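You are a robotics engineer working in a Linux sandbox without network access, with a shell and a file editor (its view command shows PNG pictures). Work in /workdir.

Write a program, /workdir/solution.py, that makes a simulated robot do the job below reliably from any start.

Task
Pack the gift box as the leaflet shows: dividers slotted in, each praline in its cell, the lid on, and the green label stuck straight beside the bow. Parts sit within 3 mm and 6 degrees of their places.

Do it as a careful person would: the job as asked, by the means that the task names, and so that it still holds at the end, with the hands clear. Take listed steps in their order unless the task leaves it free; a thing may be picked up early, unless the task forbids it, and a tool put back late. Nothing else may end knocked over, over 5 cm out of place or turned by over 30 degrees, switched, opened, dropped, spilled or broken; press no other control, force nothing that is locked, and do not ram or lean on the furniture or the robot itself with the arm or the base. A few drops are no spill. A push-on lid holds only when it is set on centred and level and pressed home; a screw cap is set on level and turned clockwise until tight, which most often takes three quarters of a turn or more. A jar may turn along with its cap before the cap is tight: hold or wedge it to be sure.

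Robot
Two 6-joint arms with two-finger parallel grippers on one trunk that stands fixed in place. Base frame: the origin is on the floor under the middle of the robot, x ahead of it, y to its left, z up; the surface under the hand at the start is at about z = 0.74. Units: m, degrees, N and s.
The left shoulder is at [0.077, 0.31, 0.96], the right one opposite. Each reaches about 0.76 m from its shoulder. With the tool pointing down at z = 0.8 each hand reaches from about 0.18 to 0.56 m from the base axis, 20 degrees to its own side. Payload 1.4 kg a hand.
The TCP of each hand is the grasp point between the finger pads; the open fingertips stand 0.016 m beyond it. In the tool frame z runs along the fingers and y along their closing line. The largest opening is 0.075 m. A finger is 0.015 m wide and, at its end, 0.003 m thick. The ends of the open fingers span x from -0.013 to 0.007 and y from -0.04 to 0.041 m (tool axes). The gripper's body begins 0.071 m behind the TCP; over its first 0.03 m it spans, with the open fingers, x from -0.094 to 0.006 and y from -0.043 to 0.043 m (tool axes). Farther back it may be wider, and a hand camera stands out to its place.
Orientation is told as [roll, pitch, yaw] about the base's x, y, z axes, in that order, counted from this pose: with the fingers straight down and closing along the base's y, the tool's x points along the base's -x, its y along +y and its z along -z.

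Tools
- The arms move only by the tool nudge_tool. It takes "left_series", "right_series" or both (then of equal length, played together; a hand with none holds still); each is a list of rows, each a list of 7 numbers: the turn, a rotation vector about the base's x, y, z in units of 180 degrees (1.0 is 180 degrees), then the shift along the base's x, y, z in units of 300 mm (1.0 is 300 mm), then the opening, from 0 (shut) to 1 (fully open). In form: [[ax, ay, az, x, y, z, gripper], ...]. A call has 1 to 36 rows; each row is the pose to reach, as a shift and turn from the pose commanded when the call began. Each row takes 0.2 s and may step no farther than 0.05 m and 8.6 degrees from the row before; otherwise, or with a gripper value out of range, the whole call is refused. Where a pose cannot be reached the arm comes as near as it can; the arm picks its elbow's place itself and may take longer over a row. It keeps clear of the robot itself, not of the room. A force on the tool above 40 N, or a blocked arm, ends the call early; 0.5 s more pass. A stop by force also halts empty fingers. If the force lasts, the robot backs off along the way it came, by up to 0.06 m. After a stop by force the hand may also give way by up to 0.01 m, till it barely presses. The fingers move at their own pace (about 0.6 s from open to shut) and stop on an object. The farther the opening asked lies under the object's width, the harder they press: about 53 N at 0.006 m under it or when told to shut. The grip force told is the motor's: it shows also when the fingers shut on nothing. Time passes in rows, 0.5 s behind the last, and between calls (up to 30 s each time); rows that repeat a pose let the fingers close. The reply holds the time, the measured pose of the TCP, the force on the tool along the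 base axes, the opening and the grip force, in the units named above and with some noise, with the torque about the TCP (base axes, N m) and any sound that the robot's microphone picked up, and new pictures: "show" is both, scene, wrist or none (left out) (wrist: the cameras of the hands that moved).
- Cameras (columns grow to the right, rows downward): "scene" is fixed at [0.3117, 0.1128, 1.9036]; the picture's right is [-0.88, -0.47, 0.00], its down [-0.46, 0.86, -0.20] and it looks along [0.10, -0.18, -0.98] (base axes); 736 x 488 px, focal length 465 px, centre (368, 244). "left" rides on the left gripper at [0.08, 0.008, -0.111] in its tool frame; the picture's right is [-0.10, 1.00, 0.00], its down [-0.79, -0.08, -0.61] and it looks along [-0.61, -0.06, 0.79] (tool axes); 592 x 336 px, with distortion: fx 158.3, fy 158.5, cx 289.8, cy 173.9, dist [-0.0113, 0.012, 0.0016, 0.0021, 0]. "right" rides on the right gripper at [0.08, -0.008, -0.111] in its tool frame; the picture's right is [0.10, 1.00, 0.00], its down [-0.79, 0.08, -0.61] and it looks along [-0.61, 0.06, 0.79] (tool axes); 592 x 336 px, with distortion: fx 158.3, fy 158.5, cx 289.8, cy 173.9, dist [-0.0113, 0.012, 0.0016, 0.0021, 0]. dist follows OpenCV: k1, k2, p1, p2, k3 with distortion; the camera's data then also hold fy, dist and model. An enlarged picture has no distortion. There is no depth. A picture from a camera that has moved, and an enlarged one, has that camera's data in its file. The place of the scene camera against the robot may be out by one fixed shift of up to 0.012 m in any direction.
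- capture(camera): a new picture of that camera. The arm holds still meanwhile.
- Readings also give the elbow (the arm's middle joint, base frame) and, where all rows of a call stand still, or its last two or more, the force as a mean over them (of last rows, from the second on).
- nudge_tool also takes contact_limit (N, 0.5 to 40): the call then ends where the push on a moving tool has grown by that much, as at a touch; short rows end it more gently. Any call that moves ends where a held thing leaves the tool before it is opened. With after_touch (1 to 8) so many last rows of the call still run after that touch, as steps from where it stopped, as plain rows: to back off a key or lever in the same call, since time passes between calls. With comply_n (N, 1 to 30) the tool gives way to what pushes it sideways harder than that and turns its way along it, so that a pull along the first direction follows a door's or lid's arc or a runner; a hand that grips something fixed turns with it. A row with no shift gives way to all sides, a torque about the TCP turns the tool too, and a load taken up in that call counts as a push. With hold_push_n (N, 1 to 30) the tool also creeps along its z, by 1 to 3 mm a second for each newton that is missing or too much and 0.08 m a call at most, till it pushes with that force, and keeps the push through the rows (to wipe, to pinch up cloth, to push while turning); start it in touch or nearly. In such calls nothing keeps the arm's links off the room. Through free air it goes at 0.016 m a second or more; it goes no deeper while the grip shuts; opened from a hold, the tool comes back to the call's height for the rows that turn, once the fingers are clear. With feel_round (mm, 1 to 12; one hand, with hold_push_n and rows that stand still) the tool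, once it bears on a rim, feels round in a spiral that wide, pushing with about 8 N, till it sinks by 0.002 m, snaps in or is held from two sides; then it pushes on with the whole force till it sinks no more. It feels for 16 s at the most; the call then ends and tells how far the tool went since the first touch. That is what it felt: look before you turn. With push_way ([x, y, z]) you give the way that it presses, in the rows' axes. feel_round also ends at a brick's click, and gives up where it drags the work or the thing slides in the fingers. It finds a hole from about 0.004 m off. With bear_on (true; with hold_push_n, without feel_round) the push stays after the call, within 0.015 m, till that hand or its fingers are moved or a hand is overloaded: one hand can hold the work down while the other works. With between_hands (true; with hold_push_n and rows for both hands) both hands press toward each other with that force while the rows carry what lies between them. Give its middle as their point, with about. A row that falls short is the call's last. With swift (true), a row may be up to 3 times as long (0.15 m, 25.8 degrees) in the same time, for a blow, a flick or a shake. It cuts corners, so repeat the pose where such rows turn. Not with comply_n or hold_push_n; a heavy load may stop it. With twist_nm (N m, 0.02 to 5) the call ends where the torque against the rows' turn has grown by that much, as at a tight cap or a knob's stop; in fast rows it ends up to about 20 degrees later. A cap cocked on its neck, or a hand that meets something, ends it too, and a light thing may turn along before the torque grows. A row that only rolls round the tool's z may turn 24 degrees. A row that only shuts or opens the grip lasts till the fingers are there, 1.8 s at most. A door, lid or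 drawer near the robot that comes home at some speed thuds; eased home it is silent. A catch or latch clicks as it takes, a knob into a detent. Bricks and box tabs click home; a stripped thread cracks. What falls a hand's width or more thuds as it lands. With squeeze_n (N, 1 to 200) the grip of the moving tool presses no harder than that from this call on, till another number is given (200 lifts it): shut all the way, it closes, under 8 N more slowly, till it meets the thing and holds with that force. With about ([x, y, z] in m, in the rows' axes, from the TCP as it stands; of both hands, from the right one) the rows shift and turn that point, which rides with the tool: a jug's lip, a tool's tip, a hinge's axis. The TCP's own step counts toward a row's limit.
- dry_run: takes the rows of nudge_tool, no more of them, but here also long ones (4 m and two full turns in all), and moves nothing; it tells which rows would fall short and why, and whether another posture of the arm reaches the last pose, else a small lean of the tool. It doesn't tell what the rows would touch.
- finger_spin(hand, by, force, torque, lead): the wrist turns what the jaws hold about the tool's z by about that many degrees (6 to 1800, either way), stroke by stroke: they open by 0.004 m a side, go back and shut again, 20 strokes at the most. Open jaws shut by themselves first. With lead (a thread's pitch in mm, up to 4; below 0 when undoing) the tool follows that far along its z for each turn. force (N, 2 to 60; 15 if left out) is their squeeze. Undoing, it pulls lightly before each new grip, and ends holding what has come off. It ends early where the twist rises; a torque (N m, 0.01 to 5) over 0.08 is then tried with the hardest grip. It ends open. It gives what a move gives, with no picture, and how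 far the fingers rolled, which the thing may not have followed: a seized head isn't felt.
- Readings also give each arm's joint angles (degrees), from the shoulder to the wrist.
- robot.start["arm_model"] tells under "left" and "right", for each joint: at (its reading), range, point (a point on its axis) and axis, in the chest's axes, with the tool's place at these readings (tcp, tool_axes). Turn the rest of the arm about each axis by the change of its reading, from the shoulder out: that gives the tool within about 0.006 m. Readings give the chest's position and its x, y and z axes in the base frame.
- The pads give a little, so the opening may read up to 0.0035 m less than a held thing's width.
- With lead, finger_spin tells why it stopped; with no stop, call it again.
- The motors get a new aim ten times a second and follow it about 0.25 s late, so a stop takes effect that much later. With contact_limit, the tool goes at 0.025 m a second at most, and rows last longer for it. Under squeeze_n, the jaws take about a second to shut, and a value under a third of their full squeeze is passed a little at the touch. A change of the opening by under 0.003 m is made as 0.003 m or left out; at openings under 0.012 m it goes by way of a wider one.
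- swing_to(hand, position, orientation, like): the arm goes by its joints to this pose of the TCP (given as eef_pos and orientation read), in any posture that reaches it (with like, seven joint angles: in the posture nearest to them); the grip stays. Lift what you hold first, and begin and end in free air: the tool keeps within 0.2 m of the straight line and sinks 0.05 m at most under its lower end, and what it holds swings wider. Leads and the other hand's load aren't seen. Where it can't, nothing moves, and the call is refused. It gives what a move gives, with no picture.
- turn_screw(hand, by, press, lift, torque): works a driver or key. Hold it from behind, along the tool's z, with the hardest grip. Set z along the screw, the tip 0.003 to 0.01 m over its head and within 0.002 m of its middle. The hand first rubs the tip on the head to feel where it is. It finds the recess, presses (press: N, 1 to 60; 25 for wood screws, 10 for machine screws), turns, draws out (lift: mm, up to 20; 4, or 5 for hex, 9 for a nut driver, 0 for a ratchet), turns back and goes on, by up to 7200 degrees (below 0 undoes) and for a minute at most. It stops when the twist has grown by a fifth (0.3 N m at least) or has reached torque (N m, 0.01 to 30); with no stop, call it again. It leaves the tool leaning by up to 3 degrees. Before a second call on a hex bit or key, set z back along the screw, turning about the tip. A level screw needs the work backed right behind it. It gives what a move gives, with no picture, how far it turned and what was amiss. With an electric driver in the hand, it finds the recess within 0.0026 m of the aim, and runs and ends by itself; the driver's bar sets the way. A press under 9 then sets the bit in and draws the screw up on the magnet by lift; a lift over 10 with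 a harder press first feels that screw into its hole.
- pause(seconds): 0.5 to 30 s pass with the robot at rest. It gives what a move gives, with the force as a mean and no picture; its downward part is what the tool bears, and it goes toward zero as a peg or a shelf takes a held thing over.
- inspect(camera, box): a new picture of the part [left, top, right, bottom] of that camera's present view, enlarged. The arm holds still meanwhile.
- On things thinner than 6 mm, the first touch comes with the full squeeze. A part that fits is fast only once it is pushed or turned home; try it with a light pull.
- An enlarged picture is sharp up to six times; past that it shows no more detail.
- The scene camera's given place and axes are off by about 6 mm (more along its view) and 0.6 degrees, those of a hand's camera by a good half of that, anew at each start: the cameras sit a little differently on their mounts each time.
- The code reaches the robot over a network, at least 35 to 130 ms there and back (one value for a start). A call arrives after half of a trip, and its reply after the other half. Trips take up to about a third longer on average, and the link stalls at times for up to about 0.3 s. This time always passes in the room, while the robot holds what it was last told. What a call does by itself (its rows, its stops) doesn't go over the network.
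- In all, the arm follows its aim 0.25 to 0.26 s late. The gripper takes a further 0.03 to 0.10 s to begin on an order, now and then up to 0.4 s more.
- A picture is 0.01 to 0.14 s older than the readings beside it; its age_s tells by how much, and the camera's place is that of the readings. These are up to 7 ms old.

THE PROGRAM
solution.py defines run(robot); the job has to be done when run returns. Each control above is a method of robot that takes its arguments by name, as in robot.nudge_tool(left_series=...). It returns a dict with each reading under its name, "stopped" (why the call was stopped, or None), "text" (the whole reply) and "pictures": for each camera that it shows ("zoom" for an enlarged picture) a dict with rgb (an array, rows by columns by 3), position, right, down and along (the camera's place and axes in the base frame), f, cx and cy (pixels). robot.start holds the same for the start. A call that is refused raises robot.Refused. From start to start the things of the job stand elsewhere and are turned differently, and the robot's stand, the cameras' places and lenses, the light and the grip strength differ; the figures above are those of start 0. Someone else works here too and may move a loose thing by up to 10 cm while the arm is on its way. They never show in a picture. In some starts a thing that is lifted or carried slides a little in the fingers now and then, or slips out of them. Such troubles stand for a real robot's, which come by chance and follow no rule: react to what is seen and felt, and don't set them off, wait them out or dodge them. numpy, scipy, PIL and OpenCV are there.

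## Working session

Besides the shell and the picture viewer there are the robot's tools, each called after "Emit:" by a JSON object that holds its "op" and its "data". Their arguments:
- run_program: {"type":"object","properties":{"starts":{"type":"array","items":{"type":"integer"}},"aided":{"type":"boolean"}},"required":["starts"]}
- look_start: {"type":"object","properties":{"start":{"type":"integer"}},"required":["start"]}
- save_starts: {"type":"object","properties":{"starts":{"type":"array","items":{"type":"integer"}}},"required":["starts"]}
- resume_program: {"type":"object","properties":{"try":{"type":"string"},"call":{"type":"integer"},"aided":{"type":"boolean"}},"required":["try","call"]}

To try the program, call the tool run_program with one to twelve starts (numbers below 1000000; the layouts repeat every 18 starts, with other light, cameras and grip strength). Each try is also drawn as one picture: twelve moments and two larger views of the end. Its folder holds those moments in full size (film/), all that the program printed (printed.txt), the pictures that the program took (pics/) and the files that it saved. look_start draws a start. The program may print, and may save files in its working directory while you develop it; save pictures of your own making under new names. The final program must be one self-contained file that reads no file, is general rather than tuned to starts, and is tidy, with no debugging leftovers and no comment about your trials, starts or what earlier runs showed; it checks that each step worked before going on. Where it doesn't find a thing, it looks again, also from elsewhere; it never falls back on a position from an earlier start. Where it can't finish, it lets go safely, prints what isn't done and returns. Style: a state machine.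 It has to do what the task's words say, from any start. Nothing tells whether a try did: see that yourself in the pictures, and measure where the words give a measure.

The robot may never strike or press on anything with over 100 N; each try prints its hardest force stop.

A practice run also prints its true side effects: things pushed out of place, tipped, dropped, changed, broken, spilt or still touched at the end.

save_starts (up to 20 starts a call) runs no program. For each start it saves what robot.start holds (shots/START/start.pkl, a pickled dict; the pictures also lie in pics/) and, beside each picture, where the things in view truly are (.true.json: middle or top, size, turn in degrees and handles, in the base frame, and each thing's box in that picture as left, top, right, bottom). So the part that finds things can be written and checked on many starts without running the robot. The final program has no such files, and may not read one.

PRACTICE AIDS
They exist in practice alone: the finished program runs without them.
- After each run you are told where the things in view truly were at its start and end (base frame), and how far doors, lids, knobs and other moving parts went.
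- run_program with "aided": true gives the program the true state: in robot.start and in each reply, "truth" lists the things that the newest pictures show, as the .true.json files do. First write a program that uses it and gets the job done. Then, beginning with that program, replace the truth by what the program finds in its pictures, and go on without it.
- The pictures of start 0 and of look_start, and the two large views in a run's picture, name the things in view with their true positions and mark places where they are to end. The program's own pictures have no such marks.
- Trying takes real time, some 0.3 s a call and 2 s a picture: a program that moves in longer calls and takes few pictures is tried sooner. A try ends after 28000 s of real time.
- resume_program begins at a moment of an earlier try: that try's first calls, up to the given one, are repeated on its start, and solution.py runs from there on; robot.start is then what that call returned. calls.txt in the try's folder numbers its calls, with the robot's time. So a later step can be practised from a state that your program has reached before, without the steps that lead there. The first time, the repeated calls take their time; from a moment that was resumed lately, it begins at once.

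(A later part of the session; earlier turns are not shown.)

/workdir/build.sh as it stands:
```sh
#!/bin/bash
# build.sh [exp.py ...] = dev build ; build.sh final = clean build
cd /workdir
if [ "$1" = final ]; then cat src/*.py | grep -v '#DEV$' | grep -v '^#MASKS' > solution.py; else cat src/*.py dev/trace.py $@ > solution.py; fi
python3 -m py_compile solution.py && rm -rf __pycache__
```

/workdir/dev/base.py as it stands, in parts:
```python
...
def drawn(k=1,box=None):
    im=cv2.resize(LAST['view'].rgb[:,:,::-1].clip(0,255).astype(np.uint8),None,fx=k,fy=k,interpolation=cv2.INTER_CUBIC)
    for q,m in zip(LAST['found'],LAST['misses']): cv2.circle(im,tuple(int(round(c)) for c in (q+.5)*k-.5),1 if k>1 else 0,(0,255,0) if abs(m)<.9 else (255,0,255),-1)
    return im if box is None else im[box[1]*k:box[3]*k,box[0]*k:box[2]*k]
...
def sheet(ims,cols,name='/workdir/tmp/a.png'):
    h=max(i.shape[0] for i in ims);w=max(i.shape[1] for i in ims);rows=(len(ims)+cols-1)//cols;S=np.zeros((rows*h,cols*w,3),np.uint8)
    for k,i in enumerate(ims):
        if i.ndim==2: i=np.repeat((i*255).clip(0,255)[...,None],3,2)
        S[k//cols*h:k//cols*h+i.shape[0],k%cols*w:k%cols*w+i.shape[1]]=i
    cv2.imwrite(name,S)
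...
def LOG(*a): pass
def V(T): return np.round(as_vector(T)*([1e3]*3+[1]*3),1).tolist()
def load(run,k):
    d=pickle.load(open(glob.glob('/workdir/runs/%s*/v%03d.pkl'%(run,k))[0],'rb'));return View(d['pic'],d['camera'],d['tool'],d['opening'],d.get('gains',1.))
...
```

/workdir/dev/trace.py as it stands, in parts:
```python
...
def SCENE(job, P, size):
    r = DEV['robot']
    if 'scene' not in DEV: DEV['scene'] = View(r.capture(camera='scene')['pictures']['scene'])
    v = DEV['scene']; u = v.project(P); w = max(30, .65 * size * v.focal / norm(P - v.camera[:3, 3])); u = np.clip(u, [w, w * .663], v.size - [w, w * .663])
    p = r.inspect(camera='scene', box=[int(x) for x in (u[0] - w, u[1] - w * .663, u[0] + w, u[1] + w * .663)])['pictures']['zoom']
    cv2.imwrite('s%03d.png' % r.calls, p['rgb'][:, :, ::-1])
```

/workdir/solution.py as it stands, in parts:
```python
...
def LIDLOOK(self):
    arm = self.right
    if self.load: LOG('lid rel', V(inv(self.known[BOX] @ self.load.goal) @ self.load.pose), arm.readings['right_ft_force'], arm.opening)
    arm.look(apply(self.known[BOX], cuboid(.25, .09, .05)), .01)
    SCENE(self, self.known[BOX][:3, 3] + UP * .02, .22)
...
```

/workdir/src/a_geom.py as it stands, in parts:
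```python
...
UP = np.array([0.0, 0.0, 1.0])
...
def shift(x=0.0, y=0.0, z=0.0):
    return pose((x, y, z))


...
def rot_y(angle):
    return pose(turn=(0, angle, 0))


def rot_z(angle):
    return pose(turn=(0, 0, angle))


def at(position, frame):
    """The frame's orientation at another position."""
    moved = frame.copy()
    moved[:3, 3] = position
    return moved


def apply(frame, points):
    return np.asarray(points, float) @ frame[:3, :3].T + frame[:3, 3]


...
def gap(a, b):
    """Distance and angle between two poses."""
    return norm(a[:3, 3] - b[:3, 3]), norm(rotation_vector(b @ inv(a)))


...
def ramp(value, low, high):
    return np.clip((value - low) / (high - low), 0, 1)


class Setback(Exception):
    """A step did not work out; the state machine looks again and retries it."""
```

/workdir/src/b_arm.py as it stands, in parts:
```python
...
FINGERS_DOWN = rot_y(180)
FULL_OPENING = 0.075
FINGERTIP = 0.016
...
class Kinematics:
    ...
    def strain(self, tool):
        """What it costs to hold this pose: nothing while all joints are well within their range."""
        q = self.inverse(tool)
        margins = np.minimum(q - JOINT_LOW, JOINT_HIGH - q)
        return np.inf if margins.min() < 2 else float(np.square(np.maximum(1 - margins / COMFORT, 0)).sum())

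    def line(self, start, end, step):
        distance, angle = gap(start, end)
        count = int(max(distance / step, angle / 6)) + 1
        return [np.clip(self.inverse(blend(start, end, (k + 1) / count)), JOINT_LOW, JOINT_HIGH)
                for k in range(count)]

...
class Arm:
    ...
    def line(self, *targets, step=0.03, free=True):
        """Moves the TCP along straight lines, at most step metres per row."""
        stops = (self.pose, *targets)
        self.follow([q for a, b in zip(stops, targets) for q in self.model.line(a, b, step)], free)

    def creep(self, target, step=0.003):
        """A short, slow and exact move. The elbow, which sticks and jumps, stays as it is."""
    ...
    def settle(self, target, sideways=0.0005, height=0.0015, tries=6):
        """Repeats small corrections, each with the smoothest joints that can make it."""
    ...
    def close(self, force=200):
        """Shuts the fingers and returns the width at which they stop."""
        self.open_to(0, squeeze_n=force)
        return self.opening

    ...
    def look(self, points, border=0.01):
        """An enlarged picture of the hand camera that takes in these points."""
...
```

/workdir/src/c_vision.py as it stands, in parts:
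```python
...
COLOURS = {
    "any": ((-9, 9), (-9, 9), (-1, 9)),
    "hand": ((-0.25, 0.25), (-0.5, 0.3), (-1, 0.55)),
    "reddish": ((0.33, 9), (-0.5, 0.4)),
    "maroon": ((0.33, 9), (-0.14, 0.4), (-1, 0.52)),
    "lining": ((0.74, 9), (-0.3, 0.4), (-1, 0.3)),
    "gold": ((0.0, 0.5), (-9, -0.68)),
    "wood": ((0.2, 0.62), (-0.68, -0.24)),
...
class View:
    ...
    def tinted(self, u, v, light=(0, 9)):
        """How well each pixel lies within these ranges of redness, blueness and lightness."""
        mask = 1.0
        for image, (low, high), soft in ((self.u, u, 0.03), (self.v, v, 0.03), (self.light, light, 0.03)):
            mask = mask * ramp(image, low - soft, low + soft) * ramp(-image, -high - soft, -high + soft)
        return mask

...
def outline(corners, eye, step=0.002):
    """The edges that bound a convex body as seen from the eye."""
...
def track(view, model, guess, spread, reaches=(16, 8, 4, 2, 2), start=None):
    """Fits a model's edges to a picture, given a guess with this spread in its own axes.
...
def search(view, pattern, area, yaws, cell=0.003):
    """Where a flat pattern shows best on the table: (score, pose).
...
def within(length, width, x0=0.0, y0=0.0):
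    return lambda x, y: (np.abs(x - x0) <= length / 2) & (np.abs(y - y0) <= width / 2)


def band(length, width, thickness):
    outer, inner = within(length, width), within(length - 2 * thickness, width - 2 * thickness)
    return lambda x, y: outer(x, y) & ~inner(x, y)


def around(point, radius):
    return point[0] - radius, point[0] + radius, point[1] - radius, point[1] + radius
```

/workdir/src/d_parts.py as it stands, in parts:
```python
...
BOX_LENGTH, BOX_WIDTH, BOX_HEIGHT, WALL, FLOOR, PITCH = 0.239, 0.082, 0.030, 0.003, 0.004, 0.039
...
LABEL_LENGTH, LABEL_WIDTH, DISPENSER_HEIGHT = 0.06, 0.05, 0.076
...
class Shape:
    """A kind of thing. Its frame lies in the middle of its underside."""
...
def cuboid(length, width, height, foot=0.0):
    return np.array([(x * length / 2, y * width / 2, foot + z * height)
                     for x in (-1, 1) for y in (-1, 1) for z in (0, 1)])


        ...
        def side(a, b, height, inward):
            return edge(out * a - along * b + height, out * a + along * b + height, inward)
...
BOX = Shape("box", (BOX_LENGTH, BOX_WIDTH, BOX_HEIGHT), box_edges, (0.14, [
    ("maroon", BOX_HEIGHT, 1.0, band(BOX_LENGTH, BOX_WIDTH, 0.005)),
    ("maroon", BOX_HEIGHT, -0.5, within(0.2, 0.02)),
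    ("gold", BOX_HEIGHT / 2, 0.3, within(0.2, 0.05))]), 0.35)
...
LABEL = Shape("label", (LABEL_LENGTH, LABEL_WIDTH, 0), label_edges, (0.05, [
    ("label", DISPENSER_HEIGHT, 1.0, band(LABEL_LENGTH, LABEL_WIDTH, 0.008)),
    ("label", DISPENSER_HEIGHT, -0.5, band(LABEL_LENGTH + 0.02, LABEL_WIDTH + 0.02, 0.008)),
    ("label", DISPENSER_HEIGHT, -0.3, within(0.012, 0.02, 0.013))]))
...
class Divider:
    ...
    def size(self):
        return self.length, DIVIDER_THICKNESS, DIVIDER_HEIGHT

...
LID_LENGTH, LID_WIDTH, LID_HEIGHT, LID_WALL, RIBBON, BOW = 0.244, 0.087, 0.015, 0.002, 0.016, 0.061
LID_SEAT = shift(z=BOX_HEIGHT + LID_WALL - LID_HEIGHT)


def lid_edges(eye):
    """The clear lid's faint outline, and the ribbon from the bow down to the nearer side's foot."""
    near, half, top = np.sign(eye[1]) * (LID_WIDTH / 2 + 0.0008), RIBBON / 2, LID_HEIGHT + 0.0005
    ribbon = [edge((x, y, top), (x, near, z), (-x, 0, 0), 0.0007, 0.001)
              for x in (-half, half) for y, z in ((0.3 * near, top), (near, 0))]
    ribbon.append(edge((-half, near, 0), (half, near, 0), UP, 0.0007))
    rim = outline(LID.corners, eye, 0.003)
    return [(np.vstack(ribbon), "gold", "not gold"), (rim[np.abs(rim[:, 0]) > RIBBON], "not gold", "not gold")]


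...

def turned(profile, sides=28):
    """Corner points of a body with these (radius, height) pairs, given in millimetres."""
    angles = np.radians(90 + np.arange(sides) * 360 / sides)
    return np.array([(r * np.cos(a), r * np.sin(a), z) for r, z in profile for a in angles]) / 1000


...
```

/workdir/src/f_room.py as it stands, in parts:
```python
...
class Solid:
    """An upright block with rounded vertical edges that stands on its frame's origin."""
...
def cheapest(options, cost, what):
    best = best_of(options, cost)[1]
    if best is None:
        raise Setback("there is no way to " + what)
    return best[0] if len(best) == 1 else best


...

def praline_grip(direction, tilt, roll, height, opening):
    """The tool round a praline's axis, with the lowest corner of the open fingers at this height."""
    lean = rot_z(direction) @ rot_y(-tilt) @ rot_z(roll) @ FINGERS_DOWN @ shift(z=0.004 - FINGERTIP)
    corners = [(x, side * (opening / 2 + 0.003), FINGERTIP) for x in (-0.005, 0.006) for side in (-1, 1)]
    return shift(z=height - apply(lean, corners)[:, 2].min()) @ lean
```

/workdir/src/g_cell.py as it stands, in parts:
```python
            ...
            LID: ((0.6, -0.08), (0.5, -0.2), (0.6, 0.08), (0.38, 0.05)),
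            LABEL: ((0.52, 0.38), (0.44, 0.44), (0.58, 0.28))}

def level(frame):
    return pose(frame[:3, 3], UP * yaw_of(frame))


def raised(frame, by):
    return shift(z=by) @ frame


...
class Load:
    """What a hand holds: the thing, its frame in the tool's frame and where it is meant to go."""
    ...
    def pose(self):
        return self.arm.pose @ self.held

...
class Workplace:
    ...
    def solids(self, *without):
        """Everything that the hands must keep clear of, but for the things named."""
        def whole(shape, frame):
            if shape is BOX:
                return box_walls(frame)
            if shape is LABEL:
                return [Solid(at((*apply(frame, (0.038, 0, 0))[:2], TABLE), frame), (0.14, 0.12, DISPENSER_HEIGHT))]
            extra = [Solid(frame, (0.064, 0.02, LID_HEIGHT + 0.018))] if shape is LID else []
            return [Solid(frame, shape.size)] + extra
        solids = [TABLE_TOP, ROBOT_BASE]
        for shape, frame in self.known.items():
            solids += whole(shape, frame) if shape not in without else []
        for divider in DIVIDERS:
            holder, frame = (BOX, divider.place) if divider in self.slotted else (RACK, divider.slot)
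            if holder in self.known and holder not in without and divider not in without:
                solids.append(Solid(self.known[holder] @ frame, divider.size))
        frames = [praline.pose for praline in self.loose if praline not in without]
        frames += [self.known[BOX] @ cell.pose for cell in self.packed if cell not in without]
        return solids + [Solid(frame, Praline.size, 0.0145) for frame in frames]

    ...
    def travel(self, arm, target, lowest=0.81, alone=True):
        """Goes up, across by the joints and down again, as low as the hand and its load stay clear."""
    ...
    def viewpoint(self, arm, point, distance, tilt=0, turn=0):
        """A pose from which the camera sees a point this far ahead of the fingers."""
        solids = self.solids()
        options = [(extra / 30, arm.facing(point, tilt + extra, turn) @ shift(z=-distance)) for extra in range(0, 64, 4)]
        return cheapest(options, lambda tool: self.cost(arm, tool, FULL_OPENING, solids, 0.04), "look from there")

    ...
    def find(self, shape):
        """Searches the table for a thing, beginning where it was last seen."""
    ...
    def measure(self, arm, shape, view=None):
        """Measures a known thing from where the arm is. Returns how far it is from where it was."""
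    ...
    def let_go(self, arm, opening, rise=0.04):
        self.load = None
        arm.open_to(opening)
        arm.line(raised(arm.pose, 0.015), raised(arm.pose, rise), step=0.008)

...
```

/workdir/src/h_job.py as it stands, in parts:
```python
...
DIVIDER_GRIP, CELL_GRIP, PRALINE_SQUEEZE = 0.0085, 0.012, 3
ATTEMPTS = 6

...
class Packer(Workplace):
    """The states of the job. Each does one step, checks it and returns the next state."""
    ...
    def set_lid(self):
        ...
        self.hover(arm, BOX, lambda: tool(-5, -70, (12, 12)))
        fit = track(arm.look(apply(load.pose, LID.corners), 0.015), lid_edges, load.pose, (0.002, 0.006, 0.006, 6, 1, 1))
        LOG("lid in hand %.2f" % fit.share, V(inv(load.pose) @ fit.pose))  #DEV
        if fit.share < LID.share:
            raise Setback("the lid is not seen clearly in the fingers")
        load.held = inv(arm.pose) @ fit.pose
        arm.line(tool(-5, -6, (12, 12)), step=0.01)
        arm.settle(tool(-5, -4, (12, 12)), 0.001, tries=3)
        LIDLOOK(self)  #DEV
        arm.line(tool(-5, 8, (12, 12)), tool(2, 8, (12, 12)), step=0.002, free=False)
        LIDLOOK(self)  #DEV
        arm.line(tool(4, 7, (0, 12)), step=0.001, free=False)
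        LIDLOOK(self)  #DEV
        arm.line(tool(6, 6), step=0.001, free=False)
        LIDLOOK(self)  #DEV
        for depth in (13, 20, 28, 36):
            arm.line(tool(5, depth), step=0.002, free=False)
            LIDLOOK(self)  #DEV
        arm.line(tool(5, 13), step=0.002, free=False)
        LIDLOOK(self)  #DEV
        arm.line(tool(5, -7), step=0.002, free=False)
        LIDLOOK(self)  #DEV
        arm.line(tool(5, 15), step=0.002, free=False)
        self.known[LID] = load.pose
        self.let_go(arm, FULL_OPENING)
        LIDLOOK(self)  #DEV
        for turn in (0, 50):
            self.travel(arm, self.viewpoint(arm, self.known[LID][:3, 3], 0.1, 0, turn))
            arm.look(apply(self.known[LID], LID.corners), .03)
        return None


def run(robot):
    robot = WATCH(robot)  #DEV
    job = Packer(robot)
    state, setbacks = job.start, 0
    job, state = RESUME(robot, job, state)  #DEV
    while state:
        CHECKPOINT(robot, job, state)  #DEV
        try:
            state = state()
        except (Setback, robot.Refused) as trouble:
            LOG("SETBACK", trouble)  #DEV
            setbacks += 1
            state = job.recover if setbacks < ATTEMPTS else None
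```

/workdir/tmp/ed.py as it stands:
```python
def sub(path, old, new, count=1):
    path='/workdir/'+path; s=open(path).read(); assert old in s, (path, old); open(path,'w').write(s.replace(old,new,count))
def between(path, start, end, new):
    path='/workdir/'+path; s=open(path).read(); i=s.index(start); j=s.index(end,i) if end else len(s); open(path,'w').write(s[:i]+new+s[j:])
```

View /workdir/tmp/b.png

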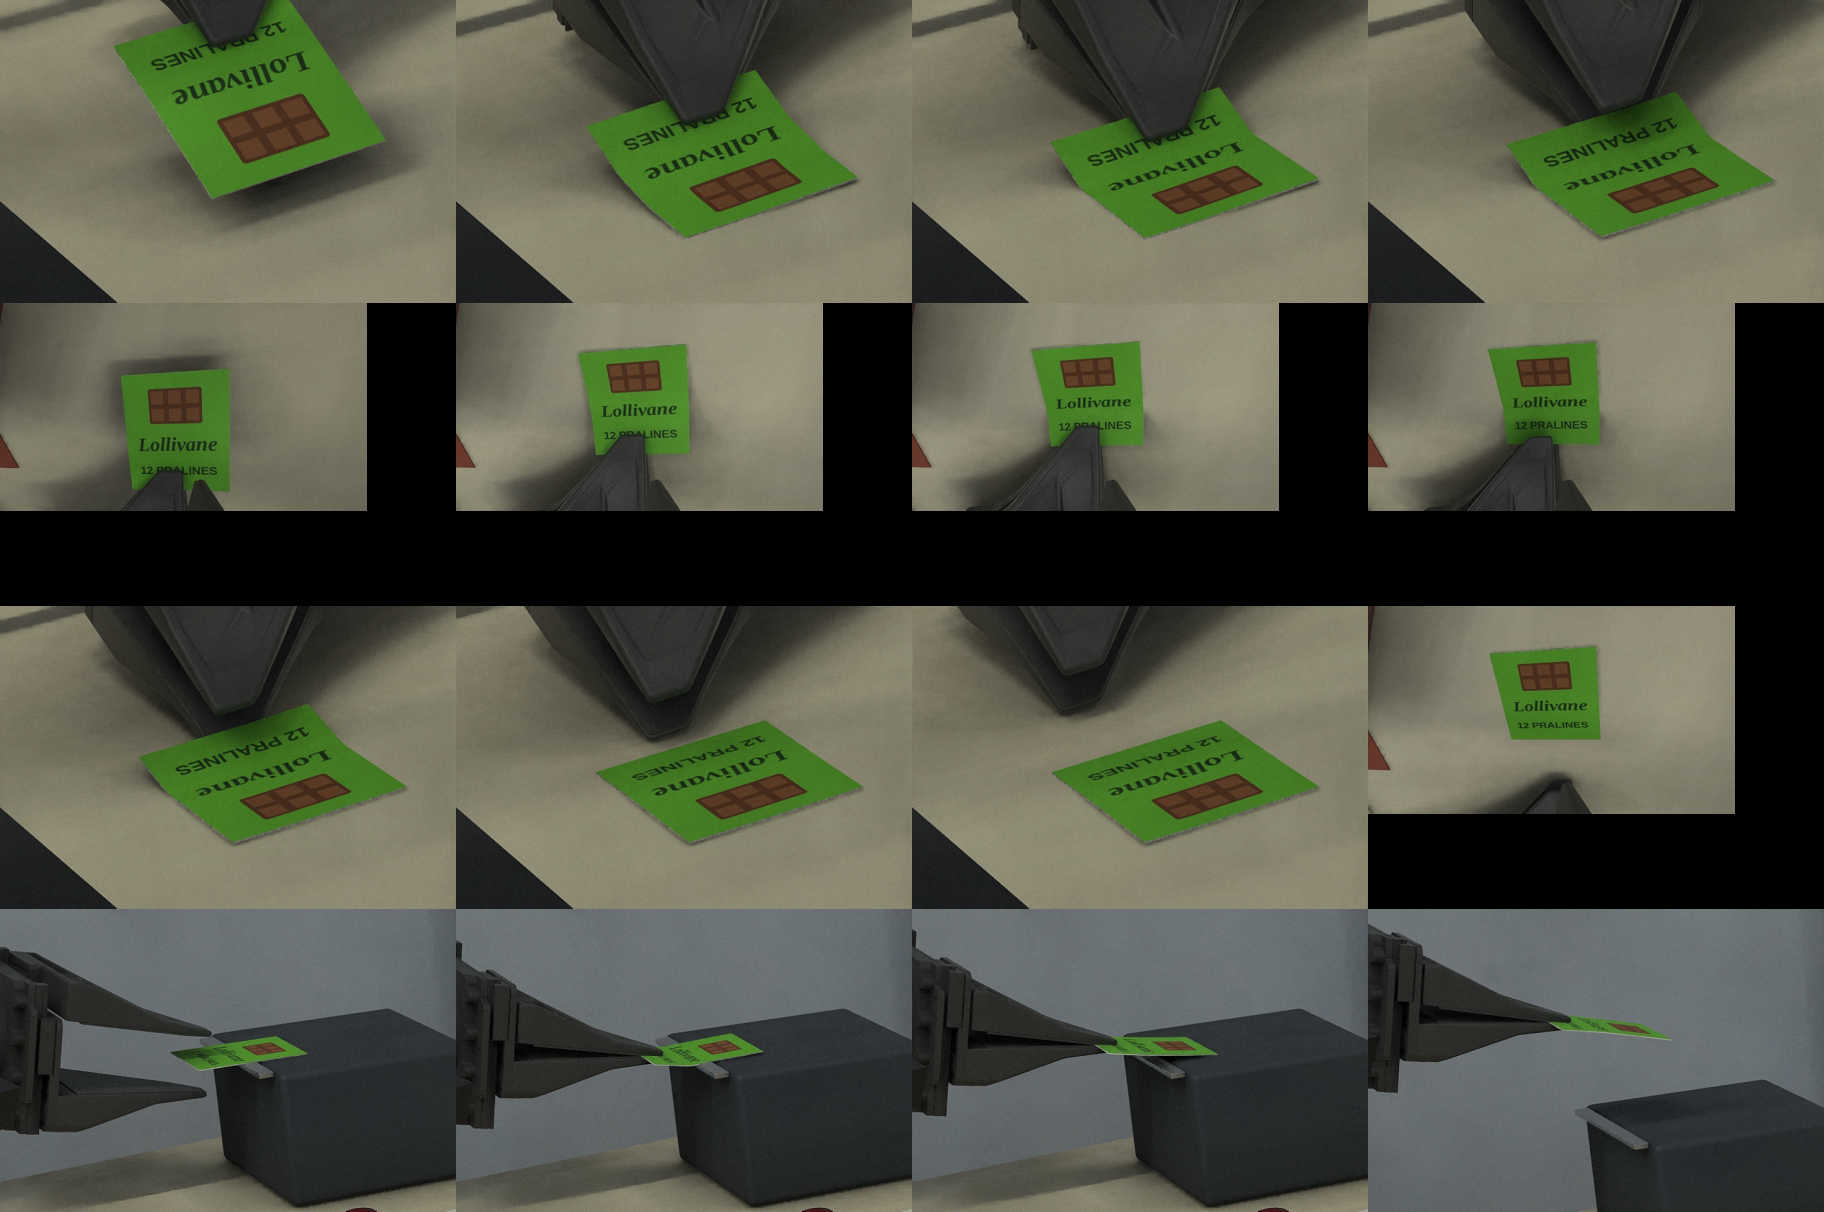

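```bash
cd /workdir; cat > tmp/x.py <<'E'
exec(open('/workdir/dev/base.py').read())
ims=[]
for k in (112,115,117):
    v=load('024',k)
    ims+= [ramp(v.u,0,.6), v.tinted((.12,9),(-.12,.4),(-1,.62))]
sheet(ims,2)
v=load('024',115)
for p in ((424,65),(440,150),(436,150),(200,210),(380,205),(380,211)):
    print(p,v.u[p[1],p[0]],v.v[p[1],p[0]],v.light[p[1],p[0]])
print(np.c_[v.u[150,425:452],v.v[150,425:452],v.light[150,425:452]])
E
python3 tmp/x.py
```

```text
(424, 65) 0.06557191 -0.076258995 0.6600207
(440, 150) 0.065002374 -0.07054157 0.66323715
(436, 150) 0.32936037 0.030725768 0.47387293
(200, 210) 0.08356735 -0.32832524 0.5642649
(380, 205) 0.09838865 -0.020981744 0.38789436
(380, 211) 0.16297656 0.024733061 0.39662674
[[ 0.   -0.04  0.38]
 [ 0.02 -0.03  0.38]
 [ 0.03 -0.02  0.4 ]
 [ 0.04 -0.01  0.4 ]
 [ 0.05 -0.    0.4 ]
 [ 0.06 -0.01  0.4 ]
 [ 0.06 -0.02  0.41]
 [ 0.07 -0.03  0.41]
 [ 0.1  -0.03  0.41]
 [ 0.17 -0.01  0.42]
 [ 0.26  0.02  0.45]
 [ 0.33  0.03  0.47]
 [ 0.35  0.02  0.48]
 [ 0.31 -0.01  0.48]
 [ 0.18 -0.05  0.54]
 [ 0.07 -0.07  0.66]
 [ 0.01 -0.08  0.72]
 [-0.01 -0.09  0.74]
 [-0.02 -0.1   0.74]
 [-0.02 -0.11  0.73]
 [-0.   -0.12  0.73]
 [ 0.02 -0.14  0.77]
 [ 0.03 -0.15  0.8 ]
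 [ 0.04 -0.16  0.8 ]
 [ 0.03 -0.17  0.81]
 [ 0.04 -0.17  0.82]
 [ 0.04 -0.16  0.83]]
```

View /workdir/tmp/a.png

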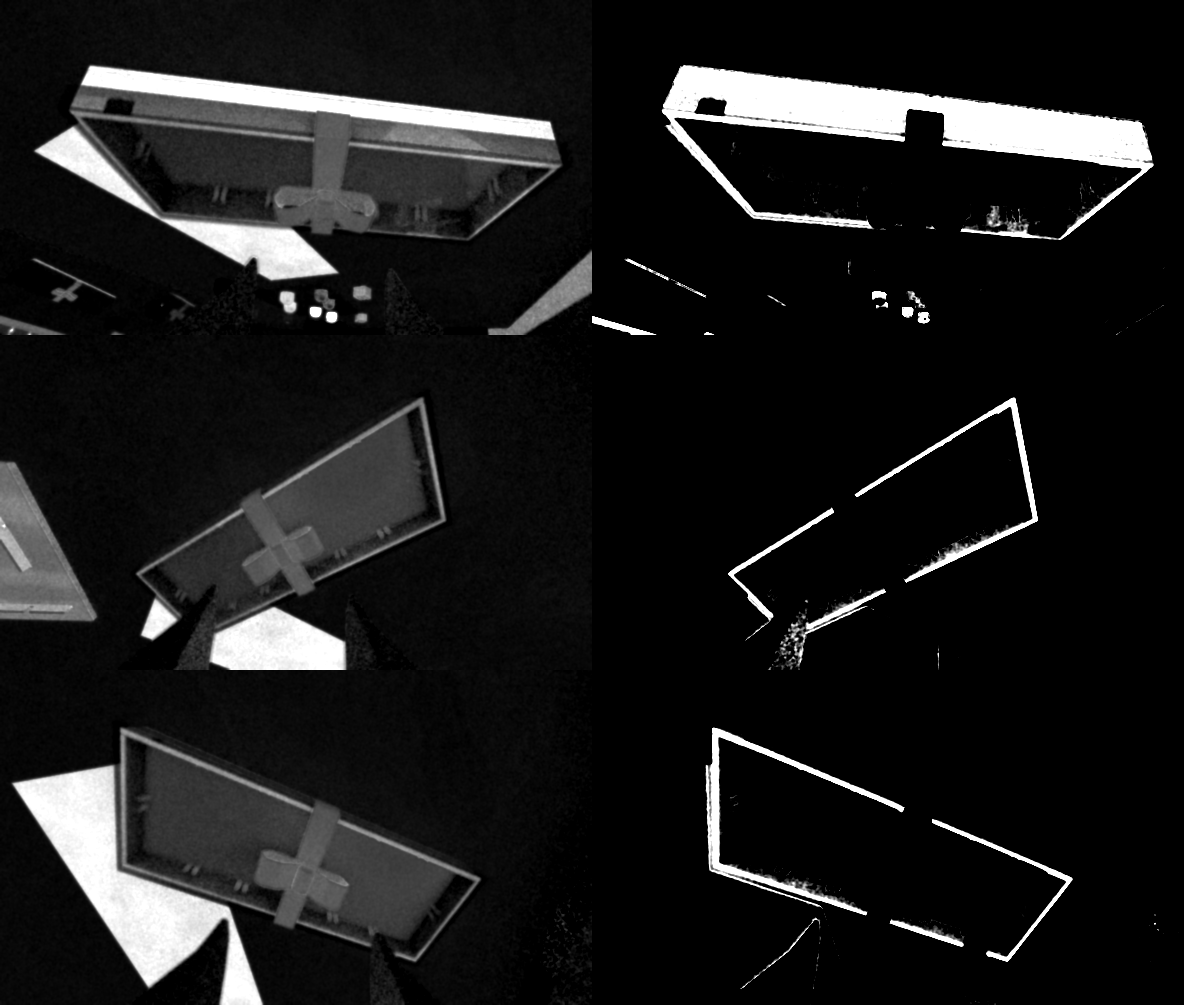

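```bash
cd /workdir; cat > tmp/e.py <<'E'
exec(open('/workdir/tmp/ed.py').read())
sub('src/c_vision.py','''    "gold": (''','''    "veiled": ((0.12, 9), (-0.12, 0.4), (-1, 0.62)),
    "gold": (''')
between('src/d_parts.py','def lid_edges','def turned','''def ribbon_edges(eye):
    """The lid's ribbon, from the bow down to the foot of the nearer side."""
    near, half, top = np.sign(eye[1]) * (LID_WIDTH / 2 + 0.0008), RIBBON / 2, LID_HEIGHT + 0.0005
    rows = [edge((x, y, top), (x, near, z), (-x, 0, 0), 0.0007, 0.001)
            for x in (-half, half) for y, z in ((0.3 * near, top), (near, 0))]
    end = 0 if abs(eye[1]) > abs(near) else top
    rows.append(edge((-half, near, end), (half, near, end), (0, -near, top - end), 0.0007))
    return [(np.vstack(rows), "gold", "not gold")]


def lid_edges(eye):
    rim = outline(LID.corners, eye, 0.003)
    return [(rim[np.abs(rim[:, 0]) > RIBBON], "not gold", "not gold")] + ribbon_edges(eye)


def package_edges(eye):
    """The box's outline as it shows through the clear lid."""
    return [(outline(BOX.corners, eye), "veiled", "not veiled")]


def bow_pattern(height):
    return [("gold", height, 0.7, within(RIBBON, LID_WIDTH)), ("gold", height + 0.01, 0.3, within(BOW, RIBBON))]


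LID = Shape("lid", (LID_LENGTH, LID_WIDTH, LID_HEIGHT), lid_edges, (
    0.08, bow_pattern(LID_HEIGHT) + [("gold", LID_HEIGHT, -2.0, band(0.12, 0.12, 0.012))]))
PACKAGE = Shape("closed box", (LID_LENGTH, LID_WIDTH, BOX_HEIGHT + LID_WALL), package_edges, (
    0.14, bow_pattern(BOX_HEIGHT)[:1] + [("veiled", BOX_HEIGHT, 0.7, band(BOX_LENGTH, BOX_WIDTH, 0.005))]), 0.35)
LABEL_PLACE = pose((0.0747, 0, PACKAGE.size[2]), UP * 90)


''')
sub('src/f_room.py','''def praline_grip(''','''def label_grip(pitch):
    """The tool on the label's free end, with the fingers sloping down to it at this angle."""
    return shift(0.012 - LABEL_LENGTH / 2) @ rot_y(pitch - 90) @ rot_z(90) @ FINGERS_DOWN @ shift(z=-FINGERTIP)


def praline_grip(''')
sub('src/g_cell.py','''[Solid(frame, (0.064, 0.02, LID_HEIGHT + 0.018))] if shape is LID else []''','''[Solid(frame, (BOW, 0.02, shape.size[2] + 0.02))] if shape in (LID, PACKAGE) else []''')
sub('src/g_cell.py','''for cell in self.packed if cell not in without]''','''for cell in self.packed if BOX in self.known and cell not in without]''')
sub('src/g_cell.py','''            LABEL: ((0.52''','''            PACKAGE: ((0.36, -0.14), (0.44, -0.04), (0.4, -0.26)),
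            LABEL: ((0.52''')
between('src/h_job.py','''        LIDLOOK(self)  #DEV
        arm.line(tool(-5, 8''','def run(robot)','''        arm.line(tool(-5, 8, (12, 12)), tool(2, 8, (12, 12)), step=0.002, free=False)
        arm.line(tool(3, 7, (0, 12)), tool(4, 6), step=0.001, free=False)
        arm.line(tool(3.5, 13), tool(3.5, 21), step=0.002, free=False)
        seated = load.pose
        height = (inv(self.known[BOX] @ load.goal) @ seated)[2, 3]
        LOG("lid rel", V(inv(self.known[BOX] @ load.goal) @ seated), arm.readings["right_ft_force"])  #DEV
        if height > 0.0035:
            raise Setback("the lid stands %.0f mm high" % (height * 1e3))
        arm.line(load.tool(seated), free=False)
        self.known[LID], self.known[PACKAGE] = seated, seated @ inv(load.goal)
        self.let_go(arm, FULL_OPENING, 0.06)
        return self.check_lid

    def check_lid(self):
        """The ribbon must lie where a lid that is right down on the box has it."""
        view = self.right.look(apply(self.known[PACKAGE], PACKAGE.corners))
        self.measure(self.right, PACKAGE, view)
        seat = self.known[PACKAGE] @ LID_SEAT
        fit = track(view, ribbon_edges, seat, (0.003, 0.002, 0.004, 2, 0.5, 0.5))
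        LOG("ribbon %.2f" % fit.share, V(inv(seat) @ fit.pose))  #DEV
        if fit.share < 0.4 or gap(seat, fit.pose)[0] > 0.004:
            self.known[BOX] = self.known.pop(PACKAGE)
            raise Setback("the lid does not sit right")
        del self.known[BOX], self.known[LID]
        return self.choose

    # ------------------------------------------------------------------------ label

    def take_label(self):
        """Pinches the end that sticks out of the dispenser and peels the label off upward."""
        arm = self.left
        self.travel(arm, self.viewpoint(arm, self.find(LABEL)[:3, 3], 0.07, 20))
        self.measure(arm, LABEL)
        label = self.known[LABEL] = level(self.known[LABEL])
        grip = cheapest([(abs(pitch - 12) / 20, label_grip(pitch)) for pitch in range(8, 29, 4)],
                        lambda grip: arm.model.strain(label @ grip) + arm.model.strain(label @ grip @ shift(z=-0.035)),
                        "reach the label")
        arm.grip = LABEL_OPENING / FULL_OPENING
        self.travel(arm, label @ grip @ shift(z=-0.035), 0.84)
        fit = track(arm.look(apply(label, LABEL.corners), 0.025), label_edges, label, [0.004] * 3 + [0.7] * 3, (20, 10, 4, 2))
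        LOG("label %.2f" % fit.share, V(inv(label) @ fit.pose), V(grip))  #DEV
        if fit.share < 0.3:
            raise Setback("the label is not where it was")
        target = at(fit.pose[:3, 3], label) @ grip
        arm.line(target, step=0.005)
        arm.settle(target, 0.001, 0.001, 4)
        LOG("width", arm.close())  #DEV
        arm.close()
        self.load = Load(arm, LABEL, inv(label_grip(0)))
        arm.line(raised(arm.pose, 0.03), raised(arm.pose, 0.05), step=0.003, free=False)
        return self.lay_label

    def lay_label(self):
        """Steered by the right camera, sets the label's far edge on the lid and lays the rest down."""
        arm, eye, load = self.left, self.right, self.load
        edge = shift(LABEL_LENGTH / 2)

        def tool(height, back=0.0):
            """The far edge at this height over its place, with the label sloping down to it."""
            return load.tool(self.known[PACKAGE] @ load.goal @ edge @ shift(-back, 0, height) @ rot_y(LABEL_SLOPE) @ inv(edge))

        def cost(place):
            load.goal = place
            return arm.model.strain(tool(0))
        load.goal = cheapest([(0, rot_z(flip) @ LABEL_PLACE) for flip in (0, 180)], cost, "reach the lid with the label")
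        LOG("strain", cost(load.goal))  #DEV
        self.travel(arm, tool(0.03), 0.84)
        self.travel(eye, self.viewpoint(eye, apply(self.known[PACKAGE] @ load.goal, (0.015, 0, 0)), 0.1, 15, 10), 0.87, alone=False)
        for height in (0.012, 0.004, 0.004, 0.004, 0.004, 0.004):
            self.measure(eye, PACKAGE)
            fit = track(eye.look(apply(load.pose, LABEL.corners), 0.02), label_edges, load.pose,
                        [0.01] * 3 + [3] * 3, (60, 30, 12, 6, 3, 2))
            LOG("label in hand %.2f" % fit.share, V(inv(load.pose) @ fit.pose))  #DEV
            if fit.share < LABEL.share:
                raise Setback("the label is not seen clearly in the fingers")
            load.held = inv(arm.pose) @ fit.pose
            off = inv(self.known[PACKAGE] @ load.goal @ edge) @ load.pose @ edge
            LOG("off", V(off))  #DEV
            if norm(off[:2, 3]) < 0.0008 and off[2, 3] < 0.006:
                break
            arm.settle(tool(height), 0.0004, 0.001)
        LABELLOOK(self)  #DEV
        arm.creep(tool(-0.003))
        LABELLOOK(self)  #DEV
        arm.line(tool(-0.015, 0.003), step=0.002, free=False)
        LABELLOOK(self)  #DEV
        arm.grip = 0.012 / FULL_OPENING
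        arm.line(tool(-0.01, 0.003), step=0.002, free=False)
        LABELLOOK(self)  #DEV
        arm.line(tool(-0.01, 0.023), step=0.002, free=False)
        LABELLOOK(self)  #DEV
        arm.line(tool(0.01, 0.05), step=0.005)
        self.load = None
        LABELLOOK(self)  #DEV
        self.measure(eye, PACKAGE)
        place = self.known[PACKAGE] @ load.goal
        fit = track(eye.look(apply(place, LABEL.corners), 0.02), label_edges, place, [0.005] * 3 + [3] * 3, (30, 12, 6, 3, 2))
        LOG("final %.2f" % fit.share, V(inv(place) @ fit.pose))  #DEV
        return None


''')
sub('src/h_job.py','''        LOG("width", arm.close())  #DEV
''','')
sub('src/h_job.py','ATTEMPTS = 6','LABEL_OPENING, LABEL_SLOPE = 0.03, 25\nATTEMPTS = 6')
E
python3 tmp/e.py; cat > dev/e11.py <<'E'
def LABELLOOK(self):
    LOG('left', V(self.left.pose), self.left.readings['left_ft_force'], self.left.opening)
    P = apply(self.known[PACKAGE], LABEL_PLACE[:3, 3])
    self.right.look(P + cuboid(.07, .07, .02), .01)
    SCENE(self, P, .11)
Packer.choose = lambda self: self.take_label if PACKAGE in self.known else self.take_lid
ATTEMPTS = 1
E
./build.sh dev/e11.py; cat > tmp/x.py <<'E'
exec(open('/workdir/dev/base.py').read())
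g=pose((.349,-.161,.74),UP*150.8)
for k in (112,115,117):
    v=load('024',k)
    b=track(v,PACKAGE.edges,g,[.005]*3+[1.5]*3,(16,8,4,2,2))
    f=track(v,ribbon_edges,b.pose@LID_SEAT,(0.003, 0.002, 0.004, 2, 0.5, 0.5))
    print(k,V(b.pose),'%.2f'%b.share,'%.2f'%f.share,V(inv(b.pose@LID_SEAT)@f.pose),search(v,PACKAGE.pattern,around(g[:3,3],.12),np.arange(-90,90,4))[0])
E
python3 tmp/x.py
```

```text
112 [346.8, -160.2, 742.6, 0.4, 0.6, 150.3] 0.72 1.00 [1.0, -0.4, -0.9, -0.1, -0.1, 0.3] 1.046575665473938
115 [347.4, -156.4, 739.2, -1.9, 1.2, 150.8] 0.55 0.83 [-2.1, 2.6, 1.1, -0.1, -0.0, -0.1] 1.0720162391662598
117 [350.8, -158.6, 742.8, 1.9, 0.0, 150.8] 0.57 0.81 [3.2, 1.0, -1.2, -0.7, -0.0, -0.2] 1.0584075450897217
```

```bash
cd /workdir; cat > tmp/x.py <<'E'
exec(open('/workdir/dev/base.py').read())
g=pose((.349,-.161,.74),UP*150.8)
def pe(eye):
    rows=[outline(BOX.corners, eye)]
    c=cuboid(BOX_LENGTH-2*WALL,BOX_WIDTH-2*WALL,0,BOX_HEIGHT)[[0,2,6,4]]
    rows+=[edge(a,b,(a+b)*(1,1,0)) for a,b in zip(c,np.roll(c,1,0))]
    return [(np.vstack(rows),'veiled','not veiled')]
def pe2(eye):
    return [(outline(BOX.corners, eye),'not light','any')]
COLOURS['light']=((-9,9),(-9,9),(.6,9))
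ims=[]
for m in (package_edges,pe,pe2):
  for k in (112,115,117):
    v=load('024',k)
    b=track(v,m,g,[.005]*3+[1.5]*3,(16,8,4,2,2)); 
    if k>112: ims.append(drawn(2)[80:640,140:1040])
    f=track(v,ribbon_edges,b.pose@LID_SEAT,(0.003, 0.002, 0.004, 2, 0.5, 0.5))
    print(k,V(b.pose),'%.2f'%b.share,'%.2f'%f.share,V(inv(b.pose@LID_SEAT)@f.pose))
sheet(ims[:4],2)
E
python3 tmp/x.py
```

```text
112 [346.8, -160.2, 742.6, 0.4, 0.6, 150.3] 0.72 1.00 [1.0, -0.4, -0.9, -0.1, -0.1, 0.3]
115 [347.4, -156.4, 739.2, -1.9, 1.2, 150.8] 0.55 0.83 [-2.1, 2.6, 1.1, -0.1, -0.0, -0.1]
117 [350.8, -158.6, 742.8, 1.9, 0.0, 150.8] 0.57 0.81 [3.2, 1.0, -1.2, -0.7, -0.0, -0.2]
112 [345.7, -157.7, 741.3, -0.3, -1.0, 150.1] 0.68 1.00 [-1.3, 0.5, 0.9, 0.1, -0.2, 0.4]
115 [346.7, -159.6, 741.0, 0.3, -0.4, 150.6] 0.64 0.82 [0.2, -0.4, 1.1, 0.3, 0.0, -0.0]
117 [346.7, -160.7, 740.6, 0.6, -0.2, 150.6] 0.60 0.68 [0.1, -0.6, 1.0, 0.0, 0.0, 0.0]
112 [346.5, -158.3, 740.8, 1.0, -0.3, 150.7] 0.96 1.00 [0.3, 0.7, 0.9, 0.1, -0.0, 0.1]
115 [347.0, -157.6, 739.6, -1.5, 0.7, 150.4] 0.74 0.83 [-1.7, 1.4, 1.0, 0.4, 0.0, 0.0]
117 [347.6, -157.6, 741.0, -0.8, 0.4, 150.6] 0.67 0.77 [-1.2, 0.3, 0.8, -0.4, -0.0, -0.1]
```

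View /workdir/tmp/a.png

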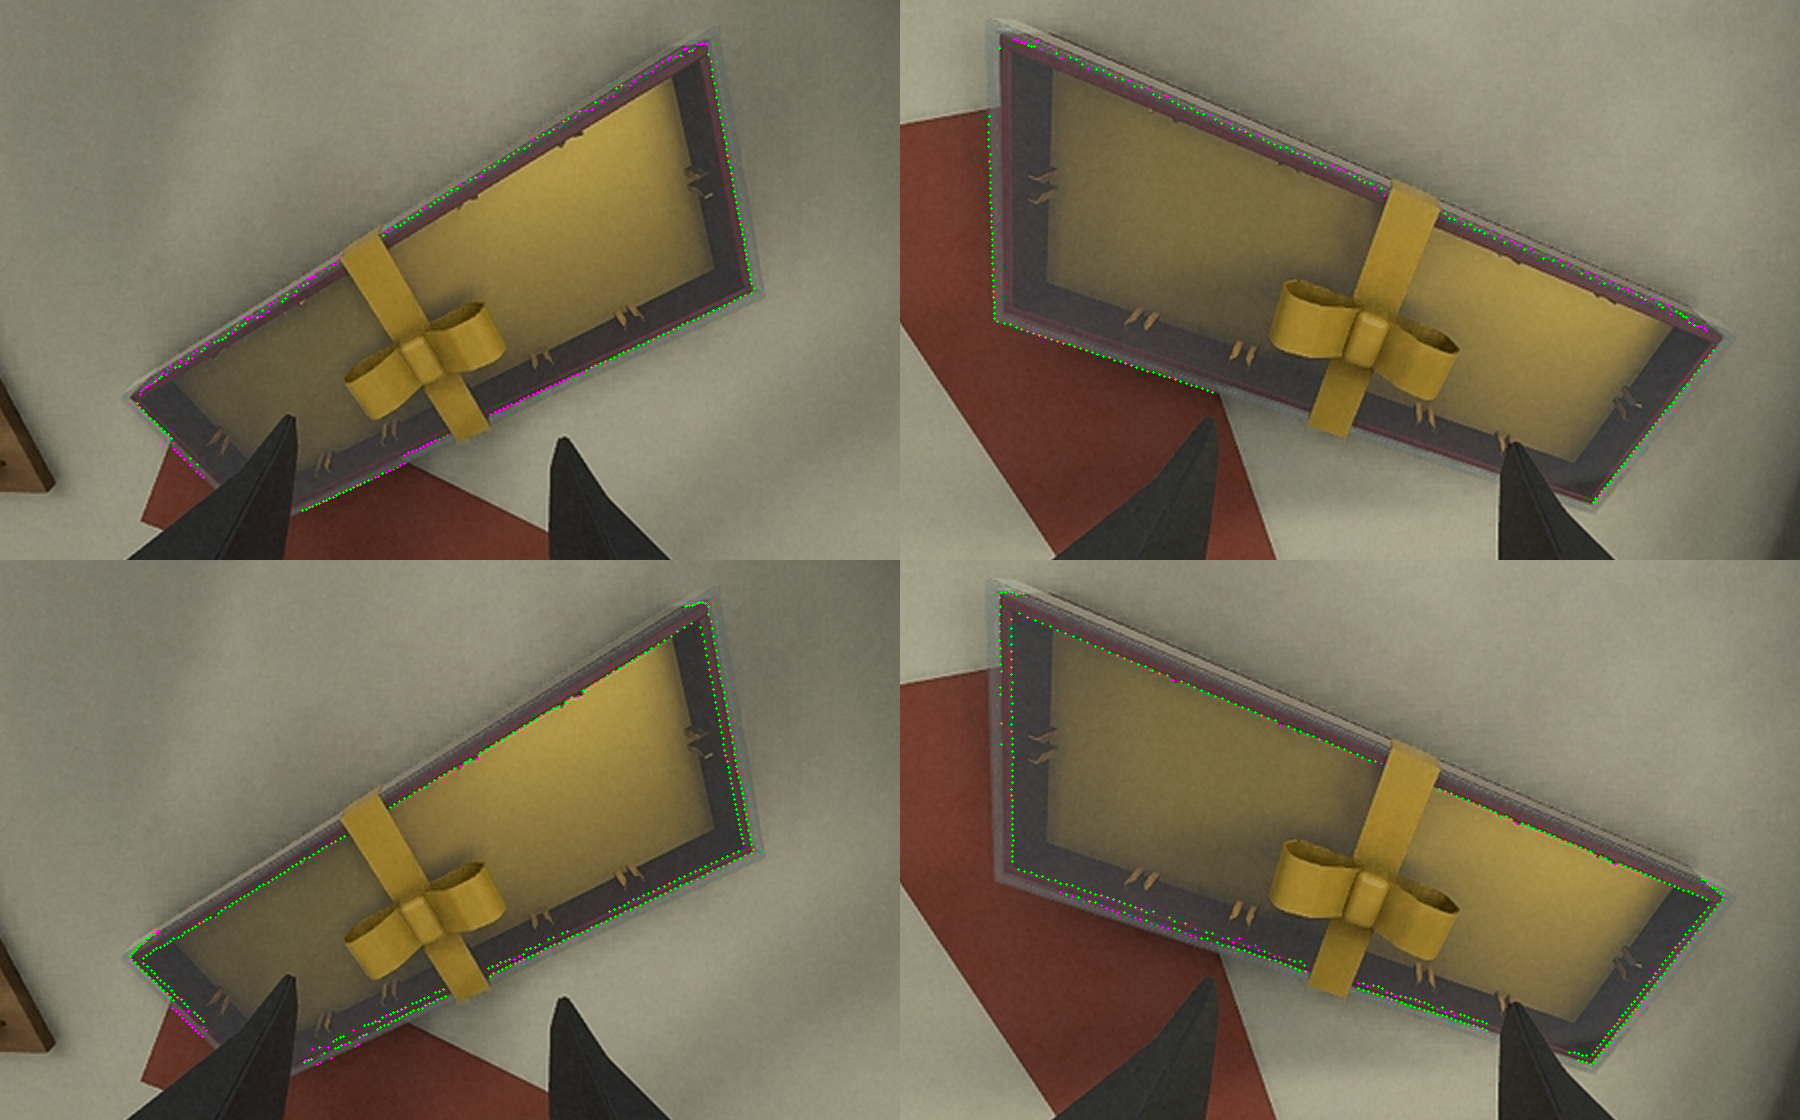

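```bash
cd /workdir; cat > tmp/e.py <<'E'
exec(open('/workdir/tmp/ed.py').read())
between('src/d_parts.py','def package_edges','def bow_pattern','''def package_edges(eye):
    """Both borders of the box's rim as it shows through the clear lid, and the foot of a wall in plain view."""
    rows = []
    for k in range(4):
        out, along = rot_z(90 * k)[:3, :2].T
        a, b = np.roll([BOX_LENGTH / 2, BOX_WIDTH / 2], k)
        plain = eye @ out > a + 0.4 * eye[2]
        for middle, inward in ((out * (a - WALL) + UP * BOX_HEIGHT, out),
                               (out * a, UP) if plain else (out * a + UP * BOX_HEIGHT, -out)):
            rows.append(edge(middle - along * b, middle + along * b, inward, trim=0.005))
    return [(np.vstack(rows), "veiled", "not veiled")] + ribbon_edges(eye, LID_SEAT[2, 3])


''')
between('src/d_parts.py','def ribbon_edges','def lid_edges','''def ribbon_edges(eye, foot=0.0):
    """The lid's ribbon, from the bow down to the foot of the nearer side."""
    near, half, top = np.sign(eye[1]) * (LID_WIDTH / 2 + 0.0008), RIBBON / 2, foot + LID_HEIGHT + 0.0005
    rows = [edge((x, y, top), (x, near, z), (-x, 0, 0), 0.0007, 0.001)
            for x in (-half, half) for y, z in ((0.3 * near, top), (near, foot))]
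    end = foot if abs(eye[1]) > abs(near) else top
    rows.append(edge((-half, near, end), (half, near, end), (0, -near, top - end), 0.0007))
    return [(np.vstack(rows), "gold", "not gold")]


''')
sub('src/d_parts.py','LID_SEAT = shift(z=BOX_HEIGHT + LID_WALL - LID_HEIGHT)','LID_SEAT = shift(z=0.018)')
sub('src/d_parts.py','(LID_LENGTH, LID_WIDTH, BOX_HEIGHT + LID_WALL)','(LID_LENGTH, LID_WIDTH, LID_SEAT[2, 3] + LID_HEIGHT)')
E
python3 tmp/e.py; ./build.sh dev/e11.py; cat > tmp/x.py <<'E'
exec(open('/workdir/dev/base.py').read())
for d in ((0,0),(.003,.002),(-.004,-.003),(0,.004)):
  g=pose((.347+d[0],-.159+d[1],.74),UP*150.8)
  for k in (112,115,117):
    v=load('024',k)
    b=track(v,PACKAGE.edges,g,[.005]*3+[1.5]*3,(16,8,4,2,2))
    f=track(v,ribbon_edges,b.pose@LID_SEAT,(0.003, 0.002, 0.004, 2, 0.5, 0.5))
    print(k,V(b.pose),'%.2f'%b.share,'%.2f'%f.share,V(inv(b.pose@LID_SEAT)@f.pose))
E
python3 tmp/x.py
```

```text
112 [346.7, -158.7, 741.9, -0.0, -1.5, 150.3] 0.68 1.00 [0.2, 0.1, -0.5, 0.1, -0.1, 0.3]
115 [346.7, -159.5, 740.9, 0.1, -0.5, 150.6] 0.74 0.82 [0.1, -0.3, 0.3, 0.5, 0.0, -0.0]
117 [346.6, -160.7, 740.6, 0.5, -0.1, 150.5] 0.67 0.68 [0.0, -0.7, 0.2, -0.2, 0.0, 0.0]
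112 [346.7, -158.7, 741.9, -0.0, -1.5, 150.3] 0.68 1.00 [0.2, 0.1, -0.5, 0.1, -0.1, 0.3]
115 [346.7, -159.5, 740.9, 0.1, -0.5, 150.6] 0.74 0.82 [0.1, -0.3, 0.3, 0.5, 0.0, -0.0]
117 [346.6, -160.7, 740.6, 0.5, -0.1, 150.5] 0.67 0.68 [0.0, -0.6, 0.2, -0.1, 0.0, 0.0]
112 [346.5, -158.0, 740.9, 0.7, -1.0, 150.6] 0.69 1.00 [0.1, 0.7, 0.1, 0.1, -0.1, 0.1]
115 [346.7, -159.5, 740.9, 0.1, -0.5, 150.6] 0.74 0.82 [0.1, -0.4, 0.3, 0.5, 0.0, -0.0]
117 [346.6, -160.7, 740.6, 0.5, -0.1, 150.5] 0.67 0.68 [0.0, -0.6, 0.2, -0.2, 0.0, 0.0]
112 [346.7, -158.7, 741.9, -0.0, -1.5, 150.3] 0.68 1.00 [0.2, 0.1, -0.5, 0.1, -0.1, 0.3]
115 [346.7, -159.5, 740.9, 0.1, -0.5, 150.6] 0.74 0.82 [0.1, -0.3, 0.3, 0.5, 0.0, -0.0]
117 [346.6, -160.7, 740.6, 0.5, -0.1, 150.5] 0.67 0.68 [0.0, -0.7, 0.2, -0.2, 0.0, 0.0]
```

Emit:
{"op": "resume_program", "data": {"try": "018_start8", "call": 59}}

```text
start 8: the program ran to its end; ended at 319 s after 89 calls; force stops 0; side effects: gb label is still touched; picture: runs/025_start8/film.png
truly, at the start (base frame, m): praline box middle [0.39, -0.141, 0.756], turned 58.0 degrees; long divider middle [0.587, -0.408, 0.752], turned -60.0 degrees; short divider middle [0.464, -0.364, 0.752], turned 30.0 degrees; short divider middle [0.49, -0.407, 0.752], turned 30.0 degrees; short divider middle [0.515, -0.45, 0.752], turned 30.0 degrees; short divider middle [0.54, -0.493, 0.752], turned 30.0 degrees; short divider middle [0.566, -0.536, 0.752], turned 30.0 degrees; dark dome praline middle [0.488, 0.151, 0.756], turned -90.0 degrees; dark dome praline middle [0.478, 0.096, 0.756], turned -87.0 degrees; white nut praline middle [0.666, 0.287, 0.749], turned 34.0 degrees; white nut praline middle [0.72, 0.213, 0.749], turned 92.0 degrees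; square milk praline middle [0.466, 0.283, 0.755], turned -40.0 degrees; square milk praline middle [0.41, 0.111, 0.75], turned -170.0 degrees; pink fluted praline middle [0.577, 0.156, 0.756], turned 22.0 degrees; pink fluted praline middle [0.545, 0.094, 0.756], turned -90.0 degrees; green pistachio praline middle [0.692, 0.114, 0.75], turned 154.0 degrees
truly, at the end (base frame, m): praline box middle [0.354, -0.13, 0.756], turned -51.0 degrees; long divider middle [0.587, -0.408, 0.752], turned -60.0 degrees; short divider middle [0.464, -0.364, 0.752], turned 30.0 degrees; short divider middle [0.49, -0.407, 0.752], turned 30.0 degrees; short divider middle [0.515, -0.45, 0.752], turned 30.0 degrees; short divider middle [0.54, -0.493, 0.752], turned 30.0 degrees; short divider middle [0.566, -0.536, 0.752], turned 30.0 degrees; white nut praline middle [0.666, 0.287, 0.749], turned 34.0 degrees; white nut praline middle [0.72, 0.213, 0.749], turned 92.0 degrees; square milk praline middle [0.466, 0.283, 0.755], turned -40.0 degrees; square milk praline middle [0.41, 0.111, 0.75], turned -170.0 degrees; pink fluted praline middle [0.577, 0.156, 0.756], turned 22.0 degrees; pink fluted praline middle [0.545, 0.094, 0.756], turned -90.0 degrees; green pistachio praline middle [0.692, 0.114, 0.75], turned 154.0 degrees; green pistachio praline middle [0.627, 0.025, 0.75], turned -163.0 degrees; clear gift lid middle [0.354, -0.129, 0.774], turned -51.0 degrees
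```

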